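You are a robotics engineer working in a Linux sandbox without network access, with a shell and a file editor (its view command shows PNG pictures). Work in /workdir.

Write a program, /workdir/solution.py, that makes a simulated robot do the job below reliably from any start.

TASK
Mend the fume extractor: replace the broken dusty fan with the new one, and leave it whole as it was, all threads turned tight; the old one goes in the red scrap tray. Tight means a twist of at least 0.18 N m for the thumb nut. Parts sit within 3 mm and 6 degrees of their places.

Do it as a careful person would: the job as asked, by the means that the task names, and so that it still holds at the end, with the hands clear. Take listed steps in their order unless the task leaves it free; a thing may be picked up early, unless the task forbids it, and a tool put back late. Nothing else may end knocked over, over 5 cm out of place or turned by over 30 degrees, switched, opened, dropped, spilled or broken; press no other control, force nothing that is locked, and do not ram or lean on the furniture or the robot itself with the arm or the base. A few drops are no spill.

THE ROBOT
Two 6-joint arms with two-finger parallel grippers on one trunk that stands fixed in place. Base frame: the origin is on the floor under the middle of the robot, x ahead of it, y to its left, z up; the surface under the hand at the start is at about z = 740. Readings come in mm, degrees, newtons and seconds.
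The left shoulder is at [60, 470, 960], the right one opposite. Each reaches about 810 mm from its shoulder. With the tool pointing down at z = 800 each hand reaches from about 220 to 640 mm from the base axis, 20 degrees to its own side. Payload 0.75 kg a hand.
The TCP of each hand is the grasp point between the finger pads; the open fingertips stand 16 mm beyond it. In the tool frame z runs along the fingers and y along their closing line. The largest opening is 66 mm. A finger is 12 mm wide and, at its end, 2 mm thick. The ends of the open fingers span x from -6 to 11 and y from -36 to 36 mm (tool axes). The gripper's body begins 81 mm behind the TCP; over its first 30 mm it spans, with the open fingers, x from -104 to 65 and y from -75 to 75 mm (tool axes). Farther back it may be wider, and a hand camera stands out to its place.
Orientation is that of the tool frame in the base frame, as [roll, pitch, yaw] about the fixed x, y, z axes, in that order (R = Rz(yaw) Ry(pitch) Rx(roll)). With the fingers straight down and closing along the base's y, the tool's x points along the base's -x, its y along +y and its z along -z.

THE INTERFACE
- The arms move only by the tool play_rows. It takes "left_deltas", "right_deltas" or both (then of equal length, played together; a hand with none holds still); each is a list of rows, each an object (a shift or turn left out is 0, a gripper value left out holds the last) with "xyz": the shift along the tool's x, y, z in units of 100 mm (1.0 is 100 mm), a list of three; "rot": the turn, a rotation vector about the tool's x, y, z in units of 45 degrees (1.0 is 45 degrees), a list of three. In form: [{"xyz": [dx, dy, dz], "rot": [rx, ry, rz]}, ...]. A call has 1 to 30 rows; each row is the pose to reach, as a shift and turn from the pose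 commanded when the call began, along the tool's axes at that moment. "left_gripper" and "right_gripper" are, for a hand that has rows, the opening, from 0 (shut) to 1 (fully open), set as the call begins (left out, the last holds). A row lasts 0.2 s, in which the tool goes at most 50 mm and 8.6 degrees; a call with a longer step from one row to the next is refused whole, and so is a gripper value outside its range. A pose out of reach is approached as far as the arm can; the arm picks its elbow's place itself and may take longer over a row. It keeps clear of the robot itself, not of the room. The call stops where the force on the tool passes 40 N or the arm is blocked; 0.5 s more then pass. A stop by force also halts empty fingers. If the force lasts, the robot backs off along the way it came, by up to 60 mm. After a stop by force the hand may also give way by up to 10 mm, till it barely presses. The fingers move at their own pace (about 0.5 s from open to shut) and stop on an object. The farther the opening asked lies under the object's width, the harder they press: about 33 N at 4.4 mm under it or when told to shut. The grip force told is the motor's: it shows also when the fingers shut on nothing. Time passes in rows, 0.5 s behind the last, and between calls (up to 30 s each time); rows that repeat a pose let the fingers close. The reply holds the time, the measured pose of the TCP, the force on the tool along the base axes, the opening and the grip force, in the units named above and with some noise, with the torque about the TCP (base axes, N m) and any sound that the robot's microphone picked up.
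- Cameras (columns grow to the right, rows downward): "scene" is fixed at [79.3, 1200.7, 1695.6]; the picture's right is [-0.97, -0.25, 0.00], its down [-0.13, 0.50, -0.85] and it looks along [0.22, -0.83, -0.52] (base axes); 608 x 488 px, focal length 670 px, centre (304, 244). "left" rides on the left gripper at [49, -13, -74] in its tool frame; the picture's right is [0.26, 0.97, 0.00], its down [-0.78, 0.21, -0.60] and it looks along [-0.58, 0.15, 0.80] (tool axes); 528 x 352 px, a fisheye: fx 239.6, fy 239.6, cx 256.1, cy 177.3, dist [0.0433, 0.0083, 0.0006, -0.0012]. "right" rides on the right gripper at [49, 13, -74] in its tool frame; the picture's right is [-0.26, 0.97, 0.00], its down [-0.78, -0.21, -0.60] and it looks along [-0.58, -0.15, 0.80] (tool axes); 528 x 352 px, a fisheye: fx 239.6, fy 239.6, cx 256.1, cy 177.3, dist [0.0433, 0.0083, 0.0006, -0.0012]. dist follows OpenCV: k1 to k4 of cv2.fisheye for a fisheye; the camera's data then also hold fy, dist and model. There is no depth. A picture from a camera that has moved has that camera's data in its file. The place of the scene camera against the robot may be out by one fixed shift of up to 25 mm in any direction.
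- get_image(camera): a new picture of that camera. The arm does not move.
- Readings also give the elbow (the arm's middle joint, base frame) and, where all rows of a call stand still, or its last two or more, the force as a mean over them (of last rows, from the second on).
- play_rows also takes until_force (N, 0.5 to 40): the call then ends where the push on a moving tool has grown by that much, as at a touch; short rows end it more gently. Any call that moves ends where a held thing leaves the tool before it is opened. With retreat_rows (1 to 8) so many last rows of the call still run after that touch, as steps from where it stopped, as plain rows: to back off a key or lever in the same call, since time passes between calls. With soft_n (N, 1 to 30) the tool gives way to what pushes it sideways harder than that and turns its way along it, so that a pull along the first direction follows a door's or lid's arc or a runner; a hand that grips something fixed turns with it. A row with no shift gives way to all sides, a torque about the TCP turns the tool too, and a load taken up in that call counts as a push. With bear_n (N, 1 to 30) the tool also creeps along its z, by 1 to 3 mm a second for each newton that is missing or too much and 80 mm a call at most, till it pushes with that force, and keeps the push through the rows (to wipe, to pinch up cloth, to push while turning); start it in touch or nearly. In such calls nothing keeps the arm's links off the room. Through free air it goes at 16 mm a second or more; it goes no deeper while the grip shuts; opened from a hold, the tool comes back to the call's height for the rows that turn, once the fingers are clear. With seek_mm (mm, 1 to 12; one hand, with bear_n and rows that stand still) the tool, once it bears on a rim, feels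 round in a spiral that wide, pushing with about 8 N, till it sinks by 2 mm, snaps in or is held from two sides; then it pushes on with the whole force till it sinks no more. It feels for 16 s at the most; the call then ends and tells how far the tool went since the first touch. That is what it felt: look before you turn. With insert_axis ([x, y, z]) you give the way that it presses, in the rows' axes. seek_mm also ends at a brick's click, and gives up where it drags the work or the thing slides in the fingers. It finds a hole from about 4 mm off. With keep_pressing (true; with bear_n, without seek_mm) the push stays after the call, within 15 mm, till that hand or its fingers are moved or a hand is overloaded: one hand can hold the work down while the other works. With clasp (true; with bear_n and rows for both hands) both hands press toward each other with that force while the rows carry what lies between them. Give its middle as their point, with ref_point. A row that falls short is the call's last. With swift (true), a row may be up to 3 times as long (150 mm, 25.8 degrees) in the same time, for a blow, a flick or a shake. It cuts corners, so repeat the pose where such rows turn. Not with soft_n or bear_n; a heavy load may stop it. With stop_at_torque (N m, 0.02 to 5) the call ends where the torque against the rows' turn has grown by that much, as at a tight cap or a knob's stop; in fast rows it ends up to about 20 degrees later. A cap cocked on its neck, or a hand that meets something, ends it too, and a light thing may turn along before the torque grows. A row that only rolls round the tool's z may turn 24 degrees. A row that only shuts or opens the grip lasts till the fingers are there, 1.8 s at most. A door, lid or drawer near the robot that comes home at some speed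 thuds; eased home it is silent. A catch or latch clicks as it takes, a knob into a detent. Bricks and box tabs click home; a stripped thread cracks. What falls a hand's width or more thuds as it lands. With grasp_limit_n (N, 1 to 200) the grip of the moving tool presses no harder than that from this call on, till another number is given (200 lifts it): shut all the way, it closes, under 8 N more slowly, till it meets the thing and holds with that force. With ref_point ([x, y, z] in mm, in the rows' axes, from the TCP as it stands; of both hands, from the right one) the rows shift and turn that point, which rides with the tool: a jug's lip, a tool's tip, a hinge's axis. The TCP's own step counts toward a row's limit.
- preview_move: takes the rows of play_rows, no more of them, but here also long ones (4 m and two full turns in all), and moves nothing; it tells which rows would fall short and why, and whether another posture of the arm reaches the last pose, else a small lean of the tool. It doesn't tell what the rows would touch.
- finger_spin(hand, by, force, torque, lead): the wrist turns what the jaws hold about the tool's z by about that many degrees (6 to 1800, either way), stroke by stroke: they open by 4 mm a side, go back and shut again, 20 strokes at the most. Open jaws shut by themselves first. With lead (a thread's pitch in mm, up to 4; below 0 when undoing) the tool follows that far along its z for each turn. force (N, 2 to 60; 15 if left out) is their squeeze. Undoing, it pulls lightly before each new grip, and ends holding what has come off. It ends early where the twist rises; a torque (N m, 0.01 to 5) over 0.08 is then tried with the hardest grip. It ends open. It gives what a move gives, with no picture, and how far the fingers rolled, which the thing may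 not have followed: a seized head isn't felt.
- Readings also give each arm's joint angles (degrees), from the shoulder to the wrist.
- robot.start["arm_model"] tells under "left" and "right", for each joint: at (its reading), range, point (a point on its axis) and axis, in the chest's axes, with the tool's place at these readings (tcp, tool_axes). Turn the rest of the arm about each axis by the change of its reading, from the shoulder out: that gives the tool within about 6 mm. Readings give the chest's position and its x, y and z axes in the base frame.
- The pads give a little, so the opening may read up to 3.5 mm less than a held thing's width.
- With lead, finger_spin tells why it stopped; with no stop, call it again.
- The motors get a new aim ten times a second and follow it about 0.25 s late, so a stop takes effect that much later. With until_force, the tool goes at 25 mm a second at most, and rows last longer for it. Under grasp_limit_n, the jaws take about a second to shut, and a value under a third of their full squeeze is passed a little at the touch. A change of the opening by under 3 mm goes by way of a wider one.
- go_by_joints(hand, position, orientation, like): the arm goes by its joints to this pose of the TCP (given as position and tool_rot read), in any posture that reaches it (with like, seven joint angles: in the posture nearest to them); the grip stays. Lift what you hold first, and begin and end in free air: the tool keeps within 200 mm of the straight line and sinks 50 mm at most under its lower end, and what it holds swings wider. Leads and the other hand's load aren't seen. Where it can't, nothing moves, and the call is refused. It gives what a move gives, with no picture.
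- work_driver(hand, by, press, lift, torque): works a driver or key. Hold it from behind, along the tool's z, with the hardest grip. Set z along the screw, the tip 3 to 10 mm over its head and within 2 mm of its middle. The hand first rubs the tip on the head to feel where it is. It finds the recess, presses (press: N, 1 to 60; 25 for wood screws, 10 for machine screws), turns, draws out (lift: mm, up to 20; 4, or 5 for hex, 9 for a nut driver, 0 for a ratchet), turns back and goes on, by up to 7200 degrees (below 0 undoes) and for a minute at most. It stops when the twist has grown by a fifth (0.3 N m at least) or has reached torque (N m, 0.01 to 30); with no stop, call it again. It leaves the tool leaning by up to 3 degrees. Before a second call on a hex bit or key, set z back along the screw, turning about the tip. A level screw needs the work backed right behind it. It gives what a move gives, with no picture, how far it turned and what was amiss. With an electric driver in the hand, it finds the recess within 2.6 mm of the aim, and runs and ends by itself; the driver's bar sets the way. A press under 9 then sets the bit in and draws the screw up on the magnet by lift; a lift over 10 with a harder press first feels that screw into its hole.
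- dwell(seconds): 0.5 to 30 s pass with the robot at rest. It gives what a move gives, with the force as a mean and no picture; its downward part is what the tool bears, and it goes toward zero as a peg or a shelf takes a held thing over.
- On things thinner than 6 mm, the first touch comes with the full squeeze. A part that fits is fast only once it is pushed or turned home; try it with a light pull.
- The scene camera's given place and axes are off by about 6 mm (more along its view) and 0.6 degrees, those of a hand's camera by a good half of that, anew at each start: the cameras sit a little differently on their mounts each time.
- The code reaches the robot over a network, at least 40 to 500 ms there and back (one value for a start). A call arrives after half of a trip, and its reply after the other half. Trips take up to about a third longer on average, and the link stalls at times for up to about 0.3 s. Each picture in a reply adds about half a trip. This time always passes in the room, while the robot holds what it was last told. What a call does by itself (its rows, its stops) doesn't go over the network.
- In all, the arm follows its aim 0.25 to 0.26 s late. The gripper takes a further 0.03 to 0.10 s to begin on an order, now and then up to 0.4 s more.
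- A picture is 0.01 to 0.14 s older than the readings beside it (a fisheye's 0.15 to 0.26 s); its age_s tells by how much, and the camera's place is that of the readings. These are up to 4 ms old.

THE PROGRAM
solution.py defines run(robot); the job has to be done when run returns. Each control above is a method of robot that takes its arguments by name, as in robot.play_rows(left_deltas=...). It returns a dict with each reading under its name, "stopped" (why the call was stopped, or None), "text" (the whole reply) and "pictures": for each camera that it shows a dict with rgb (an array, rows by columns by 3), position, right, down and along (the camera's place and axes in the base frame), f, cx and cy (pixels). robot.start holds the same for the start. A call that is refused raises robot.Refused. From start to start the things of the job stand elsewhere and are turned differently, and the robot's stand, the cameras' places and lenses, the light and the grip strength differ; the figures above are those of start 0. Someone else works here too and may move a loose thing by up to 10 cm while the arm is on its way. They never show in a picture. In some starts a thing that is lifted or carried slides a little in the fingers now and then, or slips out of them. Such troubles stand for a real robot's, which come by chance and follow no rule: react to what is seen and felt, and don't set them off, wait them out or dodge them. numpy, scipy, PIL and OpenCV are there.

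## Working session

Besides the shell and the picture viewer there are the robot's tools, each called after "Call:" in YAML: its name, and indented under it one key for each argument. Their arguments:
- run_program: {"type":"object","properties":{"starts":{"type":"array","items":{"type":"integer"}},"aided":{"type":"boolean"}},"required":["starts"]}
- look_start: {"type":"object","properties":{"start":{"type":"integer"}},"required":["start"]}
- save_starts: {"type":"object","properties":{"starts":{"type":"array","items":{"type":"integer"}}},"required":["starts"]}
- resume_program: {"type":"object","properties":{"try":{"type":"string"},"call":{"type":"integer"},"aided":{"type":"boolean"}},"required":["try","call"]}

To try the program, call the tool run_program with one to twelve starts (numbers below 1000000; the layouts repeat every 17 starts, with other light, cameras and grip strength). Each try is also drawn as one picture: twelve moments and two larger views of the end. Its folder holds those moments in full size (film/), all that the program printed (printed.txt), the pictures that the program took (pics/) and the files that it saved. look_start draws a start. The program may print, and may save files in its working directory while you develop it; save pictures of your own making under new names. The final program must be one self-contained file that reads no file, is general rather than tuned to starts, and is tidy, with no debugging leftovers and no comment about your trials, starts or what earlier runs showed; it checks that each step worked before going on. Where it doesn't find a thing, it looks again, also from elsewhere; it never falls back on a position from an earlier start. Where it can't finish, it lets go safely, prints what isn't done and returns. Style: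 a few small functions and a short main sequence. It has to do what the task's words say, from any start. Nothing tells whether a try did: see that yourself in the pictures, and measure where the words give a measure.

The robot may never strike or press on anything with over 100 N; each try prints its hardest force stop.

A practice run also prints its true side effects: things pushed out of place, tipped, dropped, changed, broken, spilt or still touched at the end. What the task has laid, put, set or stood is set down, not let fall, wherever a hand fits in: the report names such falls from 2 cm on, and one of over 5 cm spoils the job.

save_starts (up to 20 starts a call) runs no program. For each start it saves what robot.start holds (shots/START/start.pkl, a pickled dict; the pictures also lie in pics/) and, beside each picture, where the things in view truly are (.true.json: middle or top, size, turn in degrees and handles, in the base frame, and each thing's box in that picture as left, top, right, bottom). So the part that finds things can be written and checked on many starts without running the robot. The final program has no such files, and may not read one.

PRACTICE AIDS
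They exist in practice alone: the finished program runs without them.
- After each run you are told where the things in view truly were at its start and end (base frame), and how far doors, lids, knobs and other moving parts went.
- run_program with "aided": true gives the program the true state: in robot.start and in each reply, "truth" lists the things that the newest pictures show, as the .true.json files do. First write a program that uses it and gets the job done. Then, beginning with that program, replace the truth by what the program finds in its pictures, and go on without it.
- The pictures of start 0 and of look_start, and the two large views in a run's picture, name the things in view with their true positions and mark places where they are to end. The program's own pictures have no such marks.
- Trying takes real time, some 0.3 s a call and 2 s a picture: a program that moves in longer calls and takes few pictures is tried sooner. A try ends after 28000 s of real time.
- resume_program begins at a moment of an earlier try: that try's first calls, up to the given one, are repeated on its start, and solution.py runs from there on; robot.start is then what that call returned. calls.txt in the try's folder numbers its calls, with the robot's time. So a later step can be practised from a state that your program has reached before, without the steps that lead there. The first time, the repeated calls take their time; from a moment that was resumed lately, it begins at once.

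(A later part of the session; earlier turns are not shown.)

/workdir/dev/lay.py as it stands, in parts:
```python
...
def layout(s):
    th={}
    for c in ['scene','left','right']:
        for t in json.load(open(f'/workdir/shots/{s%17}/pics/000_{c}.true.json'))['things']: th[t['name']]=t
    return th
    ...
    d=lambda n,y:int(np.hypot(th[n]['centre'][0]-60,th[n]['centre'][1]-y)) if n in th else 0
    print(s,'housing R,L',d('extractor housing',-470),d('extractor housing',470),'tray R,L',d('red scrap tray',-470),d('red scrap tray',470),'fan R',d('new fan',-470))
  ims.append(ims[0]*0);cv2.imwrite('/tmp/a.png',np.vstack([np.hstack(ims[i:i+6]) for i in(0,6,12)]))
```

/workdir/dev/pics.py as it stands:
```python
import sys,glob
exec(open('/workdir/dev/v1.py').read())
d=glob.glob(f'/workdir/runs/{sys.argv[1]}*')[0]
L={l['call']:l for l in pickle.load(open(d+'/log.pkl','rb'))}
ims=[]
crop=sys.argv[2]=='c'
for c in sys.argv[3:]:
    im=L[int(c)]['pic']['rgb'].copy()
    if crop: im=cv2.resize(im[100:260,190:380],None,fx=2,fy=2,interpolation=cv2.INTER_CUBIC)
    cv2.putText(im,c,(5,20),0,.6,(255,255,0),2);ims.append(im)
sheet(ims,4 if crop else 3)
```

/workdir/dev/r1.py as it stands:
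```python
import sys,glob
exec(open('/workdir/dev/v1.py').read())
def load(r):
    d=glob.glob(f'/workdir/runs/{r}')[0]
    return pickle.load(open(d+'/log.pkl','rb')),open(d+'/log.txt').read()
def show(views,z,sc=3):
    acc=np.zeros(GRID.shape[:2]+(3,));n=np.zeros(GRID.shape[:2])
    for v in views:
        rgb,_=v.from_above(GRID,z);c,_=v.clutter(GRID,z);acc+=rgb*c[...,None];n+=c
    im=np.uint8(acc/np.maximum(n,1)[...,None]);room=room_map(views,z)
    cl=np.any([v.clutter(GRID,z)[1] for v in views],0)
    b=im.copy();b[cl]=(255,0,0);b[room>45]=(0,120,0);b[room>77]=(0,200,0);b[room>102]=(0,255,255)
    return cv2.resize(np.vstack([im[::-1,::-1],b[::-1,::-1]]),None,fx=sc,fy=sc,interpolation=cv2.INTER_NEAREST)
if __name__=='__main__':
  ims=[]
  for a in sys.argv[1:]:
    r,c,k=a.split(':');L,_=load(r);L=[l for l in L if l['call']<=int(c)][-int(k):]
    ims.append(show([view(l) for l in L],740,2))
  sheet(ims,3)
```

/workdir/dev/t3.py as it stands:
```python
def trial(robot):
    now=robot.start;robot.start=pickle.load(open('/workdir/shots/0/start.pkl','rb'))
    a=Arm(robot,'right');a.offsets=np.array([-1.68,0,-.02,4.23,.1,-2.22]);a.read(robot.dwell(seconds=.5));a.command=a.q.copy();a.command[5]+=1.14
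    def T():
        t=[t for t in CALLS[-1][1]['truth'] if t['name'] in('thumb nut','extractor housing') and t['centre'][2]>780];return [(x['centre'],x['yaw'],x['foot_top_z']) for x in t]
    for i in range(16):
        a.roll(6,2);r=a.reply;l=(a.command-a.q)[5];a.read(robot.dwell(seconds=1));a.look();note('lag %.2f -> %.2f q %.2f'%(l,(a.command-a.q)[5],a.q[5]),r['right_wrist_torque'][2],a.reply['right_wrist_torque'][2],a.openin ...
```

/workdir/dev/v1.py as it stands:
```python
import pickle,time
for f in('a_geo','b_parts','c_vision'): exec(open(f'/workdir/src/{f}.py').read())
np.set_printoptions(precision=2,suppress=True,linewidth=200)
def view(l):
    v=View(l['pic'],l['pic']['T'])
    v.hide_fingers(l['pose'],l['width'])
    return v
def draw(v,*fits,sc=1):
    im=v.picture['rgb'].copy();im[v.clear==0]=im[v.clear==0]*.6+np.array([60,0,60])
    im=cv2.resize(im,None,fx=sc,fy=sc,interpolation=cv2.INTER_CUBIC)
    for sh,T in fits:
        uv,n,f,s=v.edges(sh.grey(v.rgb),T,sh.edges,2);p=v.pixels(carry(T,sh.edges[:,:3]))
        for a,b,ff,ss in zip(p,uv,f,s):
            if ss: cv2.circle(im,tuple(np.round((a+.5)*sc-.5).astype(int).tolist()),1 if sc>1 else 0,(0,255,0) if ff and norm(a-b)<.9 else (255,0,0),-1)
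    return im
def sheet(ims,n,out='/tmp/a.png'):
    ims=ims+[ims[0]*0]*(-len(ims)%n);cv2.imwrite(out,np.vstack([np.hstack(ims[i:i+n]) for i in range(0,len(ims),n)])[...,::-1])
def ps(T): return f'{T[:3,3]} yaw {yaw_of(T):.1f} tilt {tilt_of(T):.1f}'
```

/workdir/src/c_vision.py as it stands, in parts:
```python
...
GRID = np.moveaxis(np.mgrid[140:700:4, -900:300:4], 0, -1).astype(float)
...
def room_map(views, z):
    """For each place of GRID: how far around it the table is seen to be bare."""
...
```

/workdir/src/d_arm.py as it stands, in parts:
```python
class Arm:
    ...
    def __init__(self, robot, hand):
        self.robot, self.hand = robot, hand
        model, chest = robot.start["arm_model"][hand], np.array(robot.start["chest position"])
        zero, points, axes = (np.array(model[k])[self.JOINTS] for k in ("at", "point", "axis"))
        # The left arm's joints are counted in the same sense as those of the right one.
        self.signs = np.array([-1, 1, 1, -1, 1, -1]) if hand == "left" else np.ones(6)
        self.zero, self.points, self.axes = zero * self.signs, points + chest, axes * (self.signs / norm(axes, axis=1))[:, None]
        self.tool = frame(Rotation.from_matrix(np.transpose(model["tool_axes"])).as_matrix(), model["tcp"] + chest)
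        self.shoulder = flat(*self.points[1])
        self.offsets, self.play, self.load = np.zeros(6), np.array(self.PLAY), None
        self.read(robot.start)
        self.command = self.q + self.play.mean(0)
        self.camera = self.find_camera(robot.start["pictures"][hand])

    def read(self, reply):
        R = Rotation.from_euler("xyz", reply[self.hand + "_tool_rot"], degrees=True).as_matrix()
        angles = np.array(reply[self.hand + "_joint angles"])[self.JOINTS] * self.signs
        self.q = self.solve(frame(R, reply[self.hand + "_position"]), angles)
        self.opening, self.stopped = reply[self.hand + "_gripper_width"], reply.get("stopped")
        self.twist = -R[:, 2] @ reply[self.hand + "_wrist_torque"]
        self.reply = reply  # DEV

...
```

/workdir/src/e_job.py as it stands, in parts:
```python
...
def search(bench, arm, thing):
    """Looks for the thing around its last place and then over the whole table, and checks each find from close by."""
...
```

View /tmp/a.png

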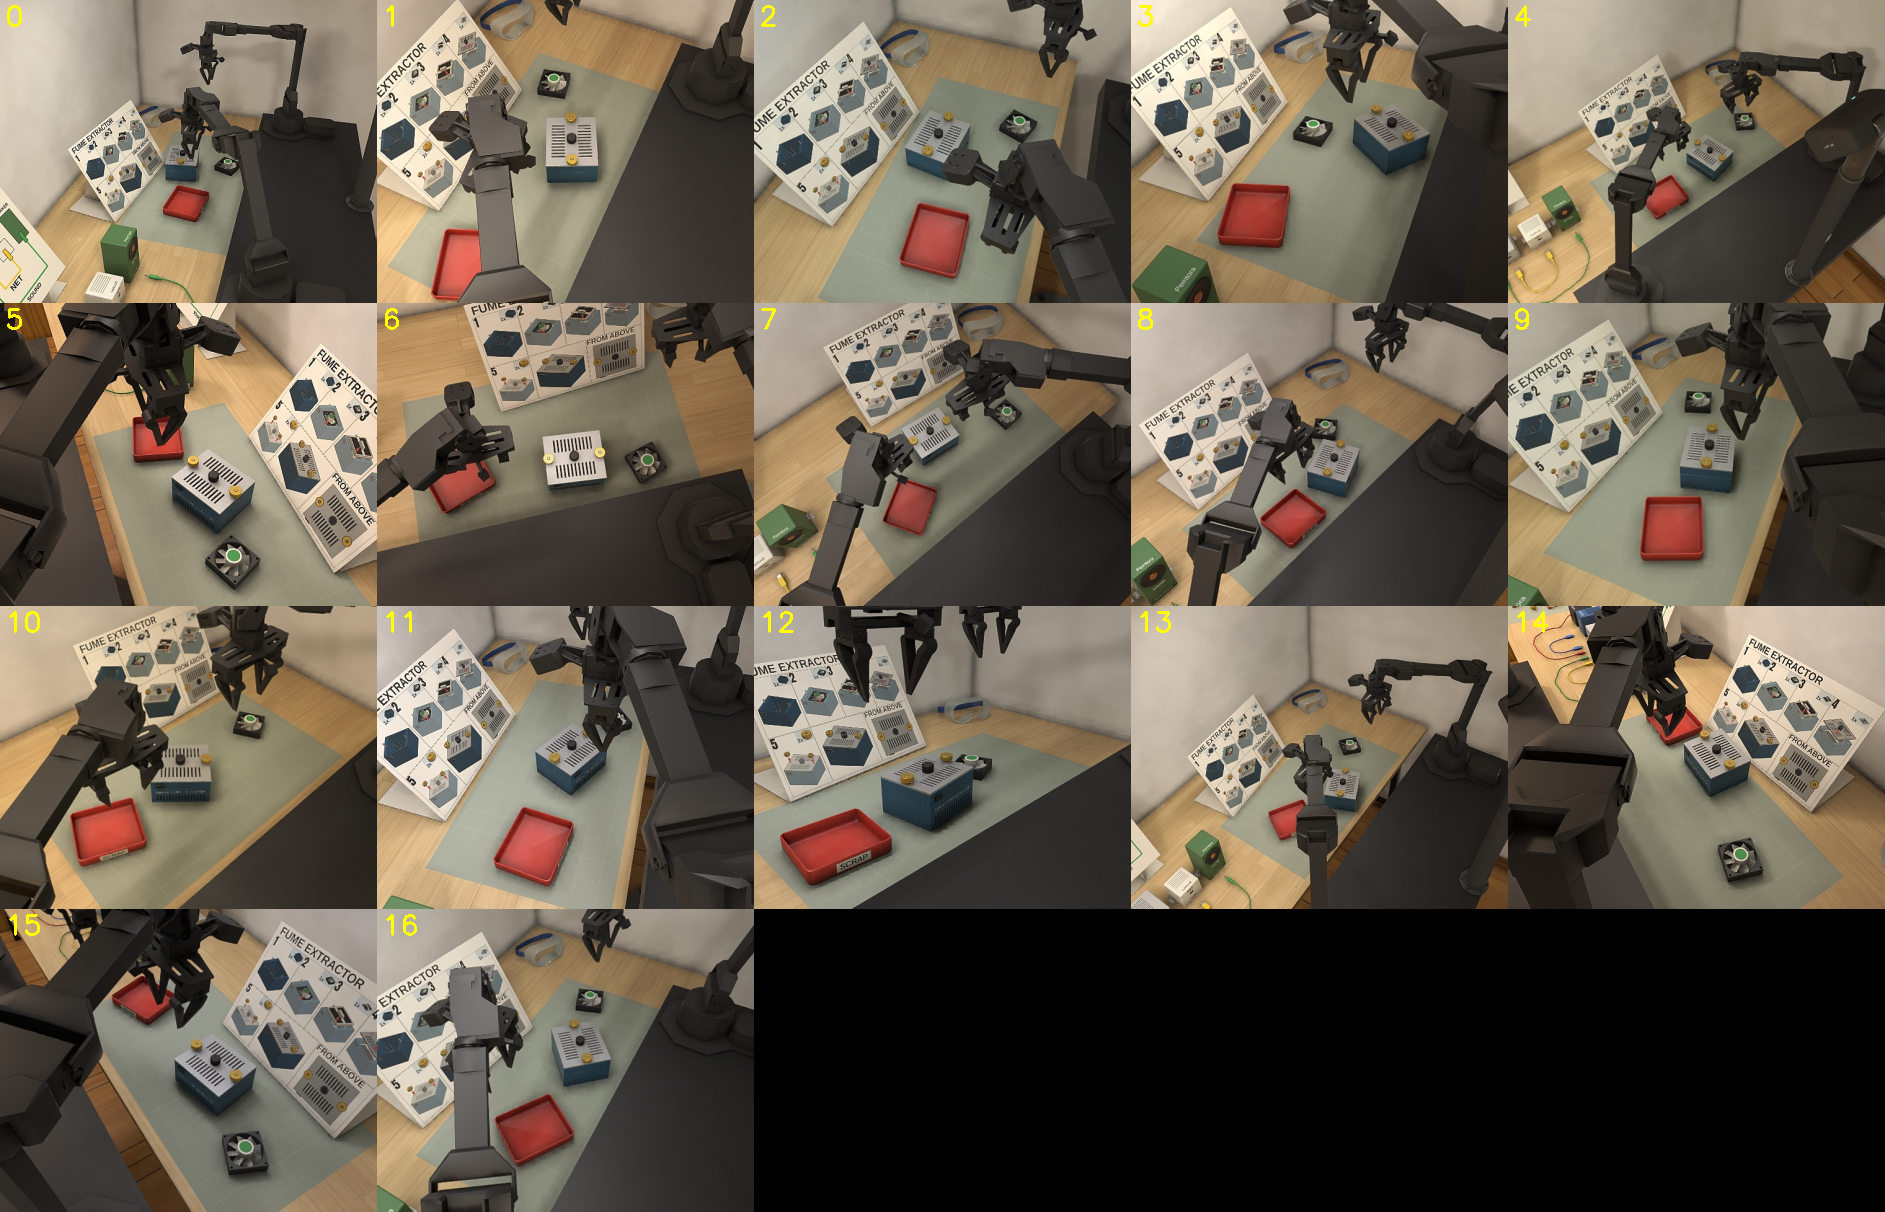

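```bash
cd /workdir; awk -F'[][]' '$2>=120 && $2<=300' runs/022_start6/log.txt | grep -v "stops so far: [0-9]*, the hardest at [0-9]* N'\]" | cut -c1-220
```

```text
[121] stroke 7.00 0.04 None [ 283.2  -155.65  848.48] [-0.08 -0.05 -0.17 -0.22  0.1  -0.71]
[123] STEP lift_out thumb nut
[139] park thumb nut [ 436.   -580.    755.83] yaw 0.0 tilt 0.0
[142]   see extractor [ 279.89 -217.54  822.09] 87 0 0.83; [ 280.46 -208.54  822.04] 87 0 0.71;
[143] plan thumb nut 597 0 roll 13.06 -1.30 [ 436.   -580.    755.83] yaw 30.0 tilt 0.0
[146]   see thumb nut [ 283.53 -155.88  842.72] 87 0 0.77; [ 278.65 -161.66  843.29] 87 0 0.00;
[147]   grip at [-0.5  -0.01 -0.2 ] [-0.03 -0.16  0.14  0.12 -0.26 -0.2 ]
[150]   >> play_rows ['stopped in row 8 (right hand): the held thing left the tool; the commanded pose is now the measured one']
[151] TROUBLE the thumb nut slipped out of the fingers
[170] park thumb nut [ 476.   -568.    755.83] yaw 0.0 tilt 0.0
[173]   see thumb nut
[176]   see thumb nut [ 276.3  -281.67  838.2 ] 68 1 0.92; [ 276.32 -281.64  838.12] 68 1 0.90;
[179]   see thumb nut [ 578.57 -355.35  755.62] 64 0 0.56; [ 581.35 -350.91  755.67] 66 0 0.56;
[180] confirm thumb nut [ 300.82 -208.28  837.28] yaw 65.9 tilt 0.3
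[182]   see thumb nut [ 302.59 -206.99  837.07] 66 0 0.40; [ 303.81 -207.13  837.3 ] 66 0 0.31;
[185]   see thumb nut [ 568.19 -468.61  755.81] 66 0 0.54; [ 546.66 -356.94  755.79] 66 0 0.38;
[188]   see thumb nut [ 556.98 -231.44  755.92] 66 0 0.48; [ 557.75 -438.38  755.75] 66 0 0.46;
[191]   see thumb nut [ 275.06 -280.14  837.01] 71 0 0.83; [ 275.1  -279.95  836.82] 70 0 0.75;
[192] confirm thumb nut [ 275.06 -280.14  837.01] yaw 70.9 tilt 0.2
[194]   see thumb nut [ 276.44 -280.09  836.6 ] 69 0 0.85; [ 276.44 -280.12  836.57] 71 0 0.79;
[197]   see thumb nut [ 277.68 -278.61  833.76] 69 1 0.77; [ 277.45 -278.6   834.  ] 69 1 0.71;
[198] plan thumb nut 597 0 roll -12.65 1.75 [ 476.   -568.    755.83] yaw 0.0 tilt 0.0
[201]   see thumb nut [ 275.83 -279.36  835.9 ] 69 1 0.75; [ 277.3  -277.82  832.51] 69 1 0.62;
[203]   grip at [ 0.53  0.37 -0.5 ] [ 0.16 -1.28  0.23  0.04 -0.11  0.28]
[208]   >> play_rows ['stops so far: 1, the hardest at 40 N', 'stopped in row 7 (right hand): the force on the tool passed its limit at 40 N (the readings are from after the stop); the commanded pose is now the measured 
[209] TROUBLE the right hand was stopped: stopped in row 7 (right hand): the force on the tool passed its limit at 40 N (the readings are from after the stop); the commanded pose is now the measured one
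[211]   >> play_rows ['stops so far: 2, the hardest at 59 N', 'stopped in row 4 (right hand): the force on the tool passed its limit at 59 N (the readings are from after the stop); the commanded pose is now the measured 
[212] TROUBLE the right hand was stopped: stopped in row 4 (right hand): the force on the tool passed its limit at 59 N (the readings are from after the stop); the commanded pose is now the measured one
[214]   >> play_rows ['stops so far: 3, the hardest at 59 N', 'stopped in row 4 (right hand): the force on the tool passed its limit at 57 N (the readings are from after the stop); the commanded pose is now the measured 
[215] TROUBLE the right hand was stopped: stopped in row 4 (right hand): the force on the tool passed its limit at 57 N (the readings are from after the stop); the commanded pose is now the measured one
[217]   >> play_rows ['stops so far: 4, the hardest at 59 N', 'stopped in row 4 (right hand): the force on the tool passed its limit at 55 N (the readings are from after the stop); the commanded pose is now the measured 
[218] TROUBLE the right hand was stopped: stopped in row 4 (right hand): the force on the tool passed its limit at 55 N (the readings are from after the stop); the commanded pose is now the measured one
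[220]   >> play_rows ['stops so far: 5, the hardest at 59 N', 'stopped in row 4 (right hand): the force on the tool passed its limit at 52 N (the readings are from after the stop); the commanded pose is now the measured 
[221] TROUBLE the right hand was stopped: stopped in row 4 (right hand): the force on the tool passed its limit at 52 N (the readings are from after the stop); the commanded pose is now the measured one
[223]   >> play_rows ['stops so far: 5, the hardest at 59 N', "stopped in row 2 (right hand): the force on the tool changed by as much as was asked; the commanded pose now lies on the row's line, as far along as the tool
[226] cpu 31.71
```

```bash
cd /workdir; awk -F'[][]' '($2>=120 && $2<=260)' runs/022_start16/log.txt | grep -v "stops so far: [0-9]*, the hardest at [0-9]* N'\]" | cut -c1-220
```

```text
[125] park thumb nut [ 480.   -388.    754.18] yaw 0.0 tilt 0.0
[128]   see extractor [ 322.19 -269.81  820.67] -48 0 0.72; [ 316.11 -263.16  820.82] -48 0 0.64;
[129] plan thumb nut 597 0 roll -0.38 -3.96 [ 480.   -388.    754.18] yaw -60.0 tilt 0.0
[132]   see thumb nut [ 364.8  -316.24  839.16] -48 0 0.73; [ 357.91 -320.67  841.87] -48 0 0.00;
[133]   grip at [ 0.17 -0.11 -0.49] [-0.23 -0.09  0.12  0.21 -0.13 -0.25]
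[136]   >> play_rows ['heard: thud', 'stopped in row 6 (right hand): the held thing left the tool; the commanded pose is now the measured one']
[137] TROUBLE the thumb nut slipped out of the fingers
[156] park thumb nut [ 548.   -496.    754.18] yaw 0.0 tilt 0.0
[159]   see thumb nut
[162]   see thumb nut [ 439.5  -400.03  754.44] -60 0 0.52; [ 439.92 -403.85  754.41] -60 0 0.48;
[165]   see thumb nut [ 440.04 -405.67  754.25] -60 0 0.48; [ 437.19 -402.29  754.32] -60 0 0.44;
[166] confirm thumb nut [ 440.04 -405.67  754.25] yaw -59.8 tilt 0.2
[168]   see thumb nut [ 437.18 -401.99  753.93] -58 0 0.40; [ 443.04 -402.67  754.25] -60 0 0.00;
[171]   see thumb nut [ 438.41 -398.41  753.88] -70 0 0.67; [ 438.08 -399.29  753.97] -60 0 0.52;
[172] confirm thumb nut [ 438.41 -398.41  753.88] yaw -69.9 tilt 0.1
[174]   see thumb nut [ 437.02 -401.84  753.39] -66 0 0.42; [ 443.41 -402.41  753.88] -70 0 0.00;
[177]   see thumb nut [ 280.55 -224.4   836.07] -60 0 0.69; [ 280.52 -224.1   835.84] -60 0 0.65;
[180]   see thumb nut [ 588.63 -300.99  754.15] -60 0 0.46; [ 589.23 -301.15  754.11] -60 0 0.42;
[183]   see thumb nut [ 438.06 -406.59  754.09] -60 0 0.48; [ 437.97 -406.56  754.09] -59 0 0.46;
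[184] confirm thumb nut [ 438.06 -406.59  754.09] yaw -59.8 tilt 0.1
[186]   see thumb nut [ 437.13 -401.91  753.6 ] -55 0 0.52; [ 438.06 -407.59  754.09] -60 0 0.00;
[188]   see thumb nut [ 440.02 -401.86  747.64] -62 1 0.65; [ 439.35 -401.88  748.45] -52 1 0.62;
[189] plan thumb nut 597 0 roll -3.31 11.94 [ 548.   -496.    754.18] yaw -90.0 tilt 0.0
[192]   see thumb nut [ 440.76 -402.04  745.64] -61 1 0.81; [ 445.02 -402.86  747.64] -62 0 0.00;
[198]   go 5 1.20 [1.07 0.32 2.91] 1.46
[198]   grip at [1.07 0.32 2.91] [ 0.14  1.56  0.14 -0.12 -1.37  0.47]
[199]   >> play_rows ['stops so far: 1, the hardest at 40 N', 'stopped in row 1 (right hand): the force on the tool passed its limit at 40 N (the readings are from after the stop); the commanded pose is now the measured 
[200] TROUBLE the fingers missed the thumb nut
[220] park thumb nut [ 544.   -492.    754.18] yaw 0.0 tilt 0.0
[223]   see thumb nut [ 441.2  -400.95  742.09] -61 1 0.73; [ 441.21 -401.37  742.26] -61 1 0.65;
[224] plan thumb nut 597 0 roll -3.55 12.39 [ 544.   -492.    754.18] yaw -90.0 tilt 0.0
[227]   see thumb nut [ 440.51 -401.1   746.44] -61 1 0.67; [ 436.2  -399.95  742.09] -61 0 0.00;
[228]   grip at [ 0.42 -0.51  2.31] [ 0.16  0.13  0.09  0.   -0.25 -0.06]
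[234]   held [-1.04 -0.18 -7.14] yaw -75.3 tilt 2.4 0.76
[238]   held [-1.1  -0.28 -6.77] yaw -75.3 tilt 2.5 0.82
[238] lowered thumb nut [-0.38 -1.05 -4.55] yaw 0.2 tilt 0.9
[242]   see thumb nut [ 543.01 -492.02  746.71] -89 0 0.75; [ 546.95 -491.62  749.64] -90 0 0.00;
[242] STEP unscrew thumb nut
[246]   see extractor [ 322.46 -269.53  820.72] -48 0 0.73; [ 328.49 -276.2   820.81] -48 0 0.64;
[253]   see thumb nut [ 280.83 -223.45  835.03] -48 1 0.67; [ 279.09 -228.37  832.72] -48 0 0.21;
[254]   grip at [ 0.07  0.49 -0.01] [ 0.03 -0.08  0.18 -0.14 -0.2   0.47]
[256] stroke 0.88 -0.01 None [ 281.19 -223.35  842.01] [-0.04 -0.03  0.13  0.22 -0.14 -0.94]
```

```bash
cd /workdir; python3 dev/pics.py 022_start6 f 146 173 176 179 182 201; cp /tmp/a.png /tmp/b.png; python3 dev/pics.py 022_start16 c 132 168 174 186 188 192 227 242; python3 - <<'E'
import pickle
for r,cs in (('022_start6',(146,173,176,182,201)),('022_start16',(132,159,162,188,227,242))):
  st,C=pickle.load(open(f'/workdir/runs/{r}/calls.pkl','rb'))
  for c in cs:
    print(r,c,[(t['centre'],t['yaw'],t['tilt'],t['foot_top_z']) for t in C[c-1][1].get('truth',[]) if 'nut' in t['name']])
E
```

```text
022_start6 146 [([300.0, -158.0, 835.0], -95.0, 0, [828.0, 843.0]), ([291.0, -282.0, 829.0], -95.0, 0, [822.0, 837.0])]
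022_start6 173 [([317.0, -209.0, 832.0], -102.0, 35, [816.0, 848.0]), ([291.0, -282.0, 829.0], -95.0, 0, [822.0, 837.0])]
022_start6 176 [([317.0, -209.0, 832.0], -102.0, 35, [816.0, 848.0]), ([291.0, -282.0, 829.0], -95.0, 0, [822.0, 837.0])]
022_start6 182 [([317.0, -209.0, 832.0], -102.0, 35, [816.0, 848.0]), ([291.0, -282.0, 829.0], -95.0, 0, [822.0, 837.0])]
022_start6 201 [([317.0, -209.0, 832.0], -102.0, 35, [816.0, 848.0]), ([291.0, -282.0, 829.0], -95.0, 0, [822.0, 837.0])]
022_start16 132 [([278.0, -224.0, 829.0], -48.0, 0, [822.0, 837.0]), ([361.0, -316.0, 835.0], -44.0, 0, [828.0, 843.0])]
022_start16 159 [([278.0, -224.0, 829.0], -48.0, 0, [822.0, 837.0]), ([437.0, -402.0, 747.0], 94.0, 180, [740.0, 755.0])]
022_start16 162 [([278.0, -224.0, 829.0], -48.0, 0, [822.0, 837.0]), ([437.0, -402.0, 747.0], 94.0, 180, [740.0, 755.0])]
022_start16 188 [([278.0, -224.0, 829.0], -48.0, 0, [822.0, 837.0]), ([437.0, -402.0, 747.0], 94.0, 180, [740.0, 755.0])]
022_start16 227 []
022_start16 242 [([278.0, -224.0, 829.0], -48.0, 0, [822.0, 837.0]), ([540.0, -491.0, 747.0], 64.0, 180, [740.0, 755.0])]
```

View /tmp/b.png

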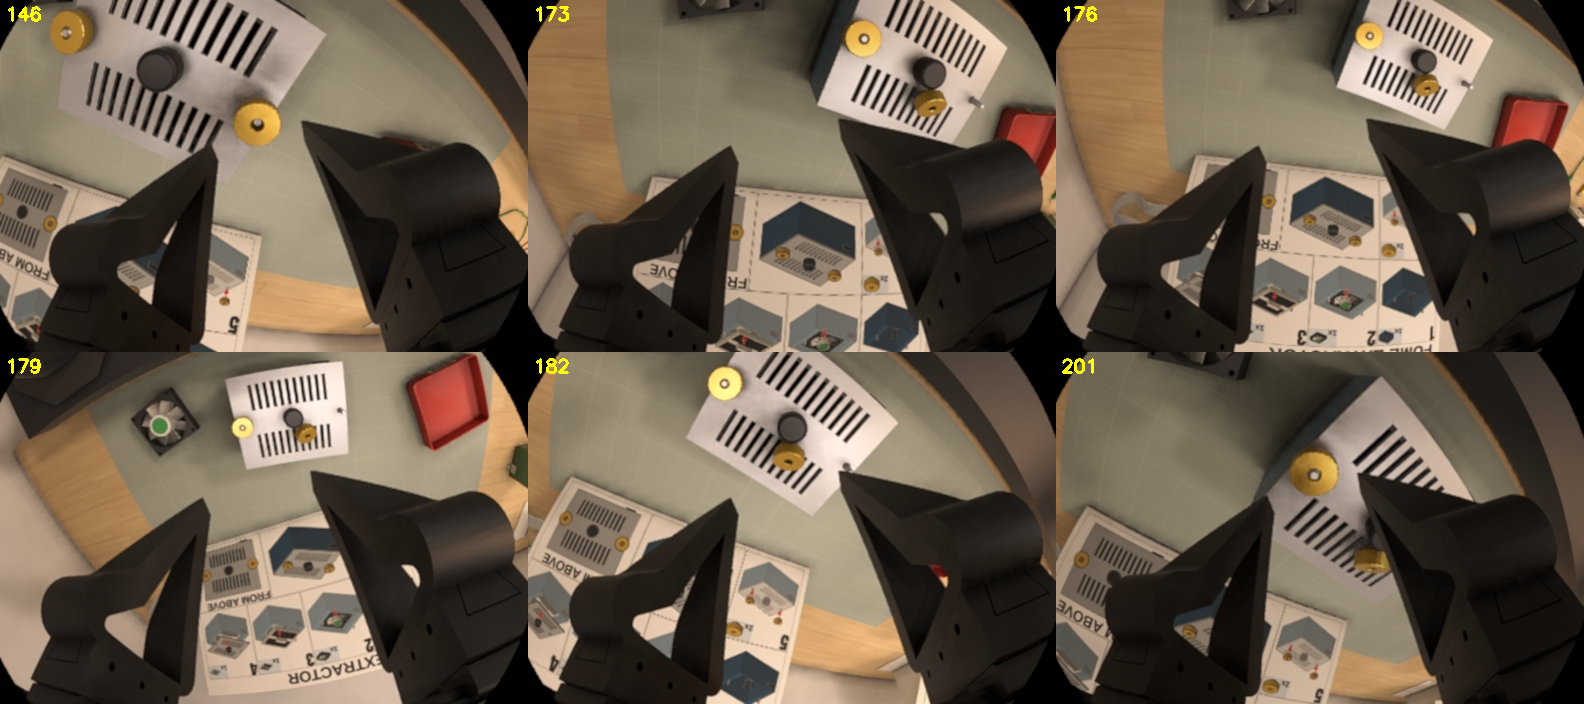

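View /tmp/a.png

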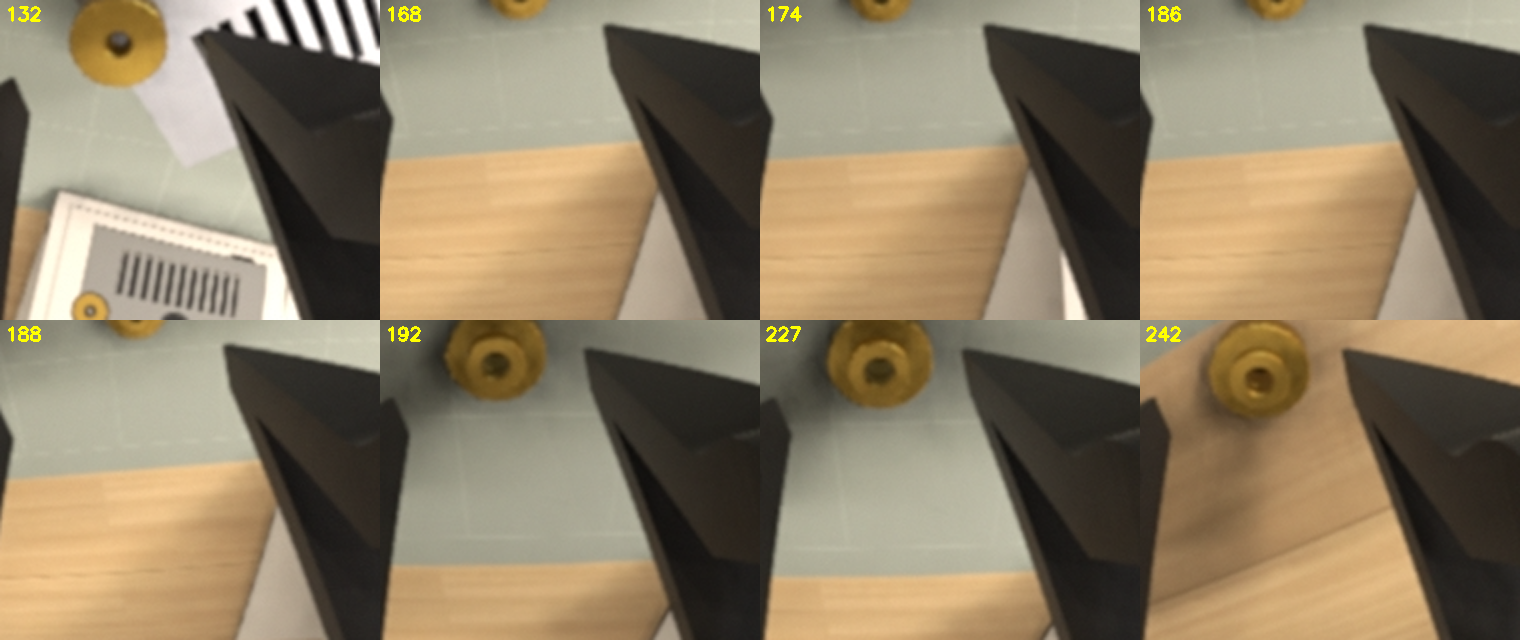

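```bash
cd /workdir; cat > dev/slips.py <<'E'
import pickle,glob,re,sys,numpy as np
for d in sorted(glob.glob('/workdir/runs/*')):
    if int(d.split('/')[-1][:3])<int(sys.argv[1]): continue
    try: st,C=pickle.load(open(d+'/calls.pkl','rb'));L=open(d+'/log.txt').read()
    except: continue
    for m in re.finditer(r'\[(\d+)\] TROUBLE the (.*) slipped',L):
        c=int(m[1]);name={'thumb nut':'nut','grille':'grille','filter':'filter'}.get(m[2],'fan')
        step=re.findall(r'STEP (.*)',L[:m.start()])[-1]
        h='right' if C[c-1][1].get('right_gripper_width',66)<20 else 'left'
        g=int(re.findall(r'\[(\d+)\]   grip at',L[:m.start()])[-1])
        out=[]
        for n,r in C[c:c+60]:
            for t in r.get('truth',[]):
                if name in t['name'] and 'centre' in t and (e:=(t['centre'],t['tilt'])) not in out: out.append(e)
        print(d.split('/')[-1],c,step,'| grip',C[g-1][1][h+'_position'],'at',C[c-1][1][h+'_position'],'dt',round(C[c-1][1]['time_s']-C[g][1]['time_s'],1),out[:3])
E
python3 dev/slips.py 1; ls runs | wc -l
```

```text
61Traceback (most recent call last):
  File "/workdir/dev/slips.py", line 10, in <module>
    g=int(re.findall(r'\[(\d+)\]   grip at',L[:m.start()])[-1])
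          ~~~~~~~~~~~~~~~~~~~~~~~~~~~~~~~~~~~~~~~~~~~~~~~~^^^^
IndexError: list index out of range
```

```bash
cd /workdir; python3 dev/slips.py 16; ls runs | tr '\n' ' '; grep -c "slipped" runs/*/log.txt | grep -v ":0"
```

```text
002_start0 003_start0 003_start1 003_start5 004_start0 005_start1 006_start0 007_start0 008_start0 009_start0 010_start0 011_start0 012_start0 013_start17 013_start18 013_start19 013_start20 013_start21 013_start22 013_start23 013_start24 013_start25 014_start26 014_start27 014_start28 014_start29 014_start30 014_start31 014_start32 014_start33 015_start0 016_start0 017_start0 018_start0 019_start1 019_start14 019_start2 019_start3 019_start4 019_start5 020_start1 020_start14 020_start2 020_start3 021_start10 021_start11 021_start12 021_start13 021_start15 021_start16 021_start4 021_start5 021_start6 021_start7 021_start8 021_start9 022_start13 022_start15 022_start16 022_start6 022_start9 runs/016_start0/log.txt:1
runs/020_start14/log.txt:1
runs/021_start10/log.txt:1
runs/021_start4/log.txt:1
runs/021_start7/log.txt:1
runs/021_start9/log.txt:1
runs/022_start16/log.txt:2
runs/022_start6/log.txt:1Traceback (most recent call last):
  File "/workdir/dev/slips.py", line 10, in <module>
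    g=int(re.findall(r'\[(\d+)\]   grip at',L[:m.start()])[-1])
          ~~~~~~~~~~~~~~~~~~~~~~~~~~~~~~~~~~~~~~~~~~~~~~~~^^^^
IndexError: list index out of range
```

```bash
cd /workdir; python3 dev/slips.py 20; grep -h "slid\|held" runs/02[012]*/log.txt | awk '{print $0}' | python3 -c "
import sys,re
import numpy as np
v=[]
for l in sys.stdin:
    m=re.search(r'held \[(.*?)\] yaw (\S+) tilt (\S+) (\S+)',l)
    if m: v.append([*map(float,m[1].split()),float(m[3]),float(m[4])])
v=np.array(v);print(len(v),np.percentile(v,[1,5,50,95,99],axis=0).round(2))"
```

```text
020_start14 277 lift_out thumb nut | grip [434.3, -214.5, 847.5] at [486.6, -463.6, 787.3] dt 7.1 [([547.0, -314.0, 747.0], 0), ([490.0, -463.0, 747.0], 0), ([491.0, -463.0, 748.0], 0)]
021_start10 658 fit thumb nut | grip [448.5, -571.9, 759.3] at [454.2, -573.5, 817.7] dt 3.5 [([456.0, -568.0, 747.0], 0), ([464.0, -100.0, 829.0], 0), ([456.0, -569.0, 748.0], 0)]
021_start4 420 fit new fan | grip [431.6, -341.0, 782.8] at [433.2, -339.9, 881.4] dt 5.2 [([423.0, -345.0, 758.0], 0), ([343.0, 158.0, 762.0], 0), ([423.0, -345.0, 866.0], 0)]
021_start7 164 lift_out thumb nut | grip [452.4, -219.1, 848.4] at [453.7, -217.1, 869.4] dt 1.6 [([462.0, -91.0, 829.0], 0), ([451.0, -215.0, 835.0], 0), ([462.0, -92.0, 829.0], 0)]
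021_start9 153 lift_out thumb nut | grip [407.1, -120.7, 848.2] at [429.6, -353.7, 777.8] dt 7.8 [([375.0, 0.0, 829.0], 0), ([431.0, -353.0, 747.0], 0), ([432.0, -353.0, 748.0], 0)]
022_start16 137 lift_out thumb nut | grip [361.9, -317.9, 845.8] at [475.8, -389.3, 868.8] dt 4.9 [([278.0, -224.0, 829.0], 0), ([437.0, -402.0, 747.0], 180)]
022_start16 601 fit thumb nut | grip [363.5, -315.7, 837.7] at [363.4, -313.7, 870.4] dt 3.1 [([478.0, -387.0, 747.0], 0), ([361.0, -313.0, 829.0], 180), ([362.0, -313.0, 829.0], 180)]
022_start6 151 lift_out thumb nut | grip [294.3, -148.3, 851.4] at [349.5, -309.4, 871.2] dt 5.6 [([317.0, -209.0, 832.0], 35), ([291.0, -282.0, 829.0], 0), ([315.0, -210.0, 840.0], 49)]
403 [[ -3.68  -0.79 -25.09   0.1    0.53]
 [ -2.04  -0.59 -20.55   0.11   0.59]
 [  0.05  -0.08 -17.19   1.     0.75]
 [  1.39   0.25  -3.82  10.87   0.91]
 [  3.8    0.41  -2.01  16.7    0.94]]
```

```bash
cd /workdir; cat > /tmp/w.py <<'E'
import re,sys
sys.argv=['x']
exec(open('/workdir/dev/r1.py').read().split("if __name__")[0])
exec(open('/workdir/dev/lay.py').read().split("if __name__")[0])
ims=[]
for r in ['018_start0','020_start1','020_start2','020_start3','021_start4','021_start5','022_start6','021_start7','021_start8','021_start9','021_start10','021_start11','021_start12','022_start13','020_start14','022_start15','022_start16']:
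    L,t=load(r);m=re.search(r'\[(\d+)\] park',t)
    if not m: print(r,'none');continue
    c=int(m[1]);V=[view(l) for l in L if c-(17 if r[:3]=='022' else 14)<l['call']<=c and l['pose'][2,3]>1000]
    room=room_map(V,740);ys=np.where(room>0,GRID[...,1],999).min(1)
    s=int(r.split('start')[1]);th=layout(s)
    print(r,len(V),ys[20:120:15],'leaflet',th['leaflet']['centre'],th['leaflet']['yaw'],'housing',th['extractor housing']['centre'],'fan',th['new fan']['centre'], re.findall(r'park \D+ \[ *(\d+)\. +(-?\d+)',t))
    im=show(V,740,1)[:140];im=cv2.resize(im,None,fx=1.5,fy=1.5);cv2.putText(im,str(s),(3,20),0,.7,(255,255,0),2);ims.append(im)
sheet(ims,4)
import pickle
st=pickle.load(open('/workdir/shots/0/start.pkl','rb'));print(st['arm_model']['right']['range'])
E
python3 /tmp/w.py
```

```text
018_start0 none
020_start1 4 [-708. -708. -708. -708. -708. -708. -576.] leaflet [643.0, -118.0, 873.0] -90.0 housing [323.0, -176.0, 789.0] fan [471.0, -381.0, 758.0] [('492', '-268'), ('424', '-516'), ('284', '-548'), ('264', '-364')]Traceback (most recent call last):
  File "/tmp/w.py", line 12, in <module>
    print(r,len(V),ys[20:120:15],'leaflet',th['leaflet']['centre'],th['leaflet']['yaw'],'housing',th['extractor housing']['centre'],'fan',th['new fan']['centre'], re.findall(r'park \D+ \[ *(\d+)\. +(-?\d+)',t))
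                                           ~~^^^^^^^^^^^
KeyError: 'leaflet'
```

View /tmp/a.png

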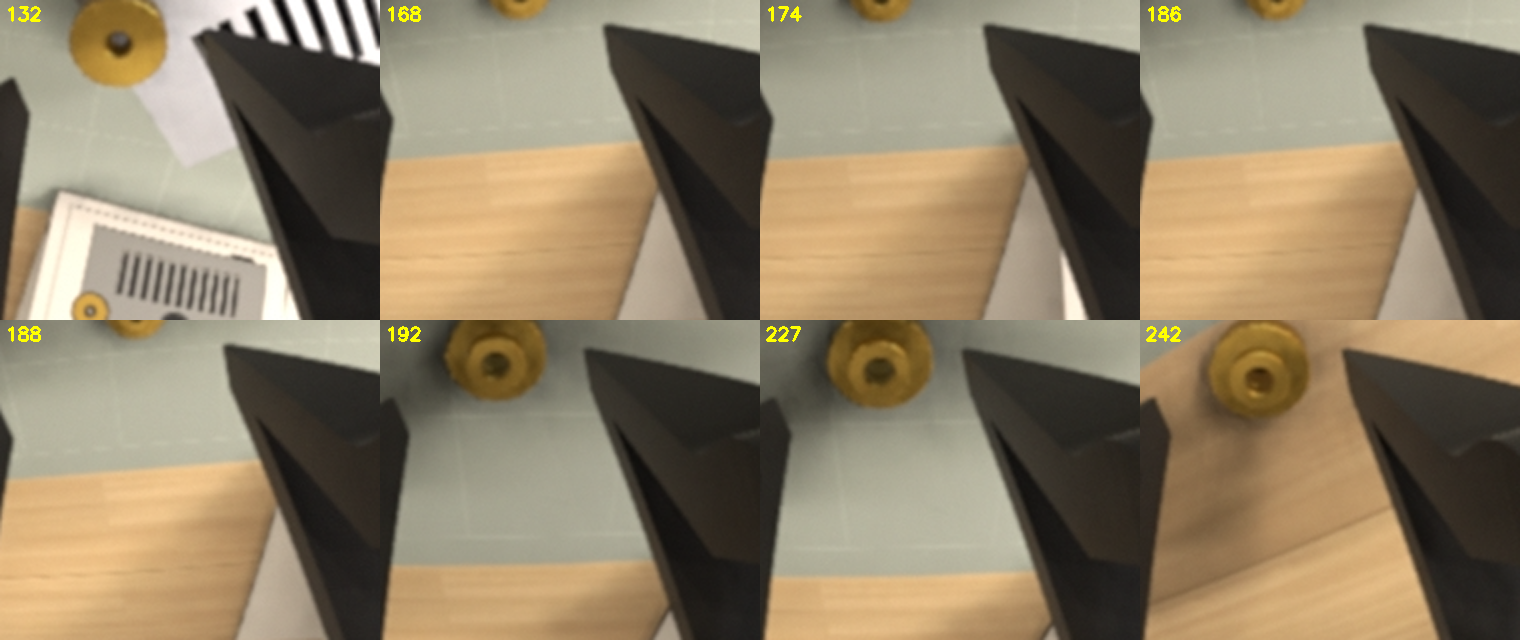

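```bash
cd /workdir; sed -i "s/s=int(r.split('start')\[1\]);th=layout(s)/s=int(r.split('start')[1]);th=layout(s);th.setdefault('leaflet',dict(centre=0,yaw=0))/" /tmp/w.py; python3 /tmp/w.py
```

```text
018_start0 none
020_start1 4 [-708. -708. -708. -708. -708. -708. -576.] leaflet [643.0, -118.0, 873.0] -90.0 housing [323.0, -176.0, 789.0] fan [471.0, -381.0, 758.0] [('492', '-268'), ('424', '-516'), ('284', '-548'), ('264', '-364')]
020_start2 4 [ 999. -760. -752. -732. -728. -724. -704.] leaflet 0 0 housing [565.0, -243.0, 789.0] fan [380.0, -409.0, 758.0] [('304', '-332'), ('336', '-220'), ('360', '-572'), ('508', '-460')]
020_start3 4 [-612. -612. -608. -608. -608. -608. -596.] leaflet 0 0 housing [294.0, -76.0, 789.0] fan [495.0, -62.0, 758.0] [('276', '-452'), ('348', '-408'), ('464', '-300'), ('276', '-268')]
021_start4 4 [-608. -608. -608. -608. -608. -612. -596.] leaflet [675.0, 59.0, 873.0] -78.0 housing [354.0, -84.0, 789.0] fan [431.0, -341.0, 758.0] [('504', '-220'), ('428', '-512'), ('292', '-468'), ('276', '-260')]
021_start5 4 [-680. -760. -752. -728. -728. -724. -580.] leaflet 0 0 housing [439.0, -120.0, 789.0] fan [413.0, -284.0, 758.0] [('280', '-240'), ('304', '-336'), ('484', '-500'), ('292', '-452')]
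022_start6 5 [-752. -756. -756. -752. -752. -752. -752.] leaflet [600.0, -263.0, 873.0] -85.0 housing [297.0, -221.0, 789.0] fan [259.0, -406.0, 758.0] [('436', '-580'), ('476', '-568')]
021_start7 4 [-748. -756. -752. -732. -728. -724. -600.] leaflet [711.0, -241.0, 873.0] -94.0 housing [457.0, -153.0, 789.0] fan [367.0, -418.0, 758.0] [('504', '-344'), ('504', '-344'), ('264', '-400'), ('292', '-572'), ('316', '-280')]
021_start8 4 [-756. -764. -760. -740. -732. -728. -588.] leaflet [651.0, -72.0, 873.0] -85.0 housing [324.0, -239.0, 789.0] fan [477.0, -376.0, 758.0] [('264', '-624'), ('524', '-256'), ('420', '-540'), ('272', '-428')]
021_start9 4 [-604. -660. -656. -656. -656. -660. -584.] leaflet [716.0, -21.0, 873.0] -94.0 housing [391.0, -60.0, 789.0] fan [522.0, -307.0, 758.0] [('432', '-352'), ('472', '-460'), ('432', '-348'), ('316', '-532'), ('292', '-228')]
021_start10 4 [-672. -760. -756. -736. -732. -728. -600.] leaflet 0 0 housing [448.0, -128.0, 789.0] fan [478.0, -426.0, 758.0] [('548', '-296'), ('444', '-568'), ('324', '-472'), ('288', '-292')]
021_start11 4 [-680. -764. -756. -732. -736. -728. -576.] leaflet [729.0, -126.0, 873.0] -92.0 housing [396.0, -158.0, 789.0] fan [320.0, -370.0, 758.0] [('256', '-296'), ('488', '-500'), ('312', '-540'), ('484', '-332')]
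021_start12 4 [-676. -756. -752. -724. -728. -724. -608.] leaflet [731.0, -117.0, 873.0] -84.0 housing [404.0, -114.0, 789.0] fan [461.0, -306.0, 758.0] [('480', '-444'), ('452', '-556'), ('312', '-536'), ('292', '-280')]
022_start13 5 [-868. -884. -884. -884. -884. -788. -812.] leaflet 0 0 housing [365.0, -137.0, 789.0] fan [488.0, -400.0, 758.0] [('336', '-520'), ('524', '-256'), ('356', '-332'), ('464', '-568')]
020_start14 4 [-708. -708. -716. -720. -712. -720. -608.] leaflet [700.0, -110.0, 873.0] -83.0 housing [500.0, -86.0, 789.0] fan [397.0, -340.0, 758.0] [('556', '-316'), ('500', '-464'), ('512', '-384'), ('320', '-540'), ('284', '-264')]
022_start15 5 [-748. -760. -760. -760. -760. -760. -760.] leaflet [690.0, -277.0, 873.0] -90.0 housing [457.0, -225.0, 789.0] fan [406.0, -412.0, 758.0] [('308', '-360'), ('300', '-452'), ('376', '-600'), ('512', '-488')]
022_start16 5 [-748. -808. -808. -808. -808. -796. -824.] leaflet [623.0, -130.0, 873.0] -97.0 housing [320.0, -270.0, 789.0] fan [400.0, -507.0, 758.0] [('480', '-388'), ('548', '-496'), ('544', '-492'), ('480', '-388'), ('300', '-664'), ('276', '-460')]
[[-175.0, 175.0], [-104.0, 70.0], [0.0, 0.0], [2.0, 178.0], [-175.0, 175.0], [-105.0, 126.0], [-175.0, 175.0]]
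```

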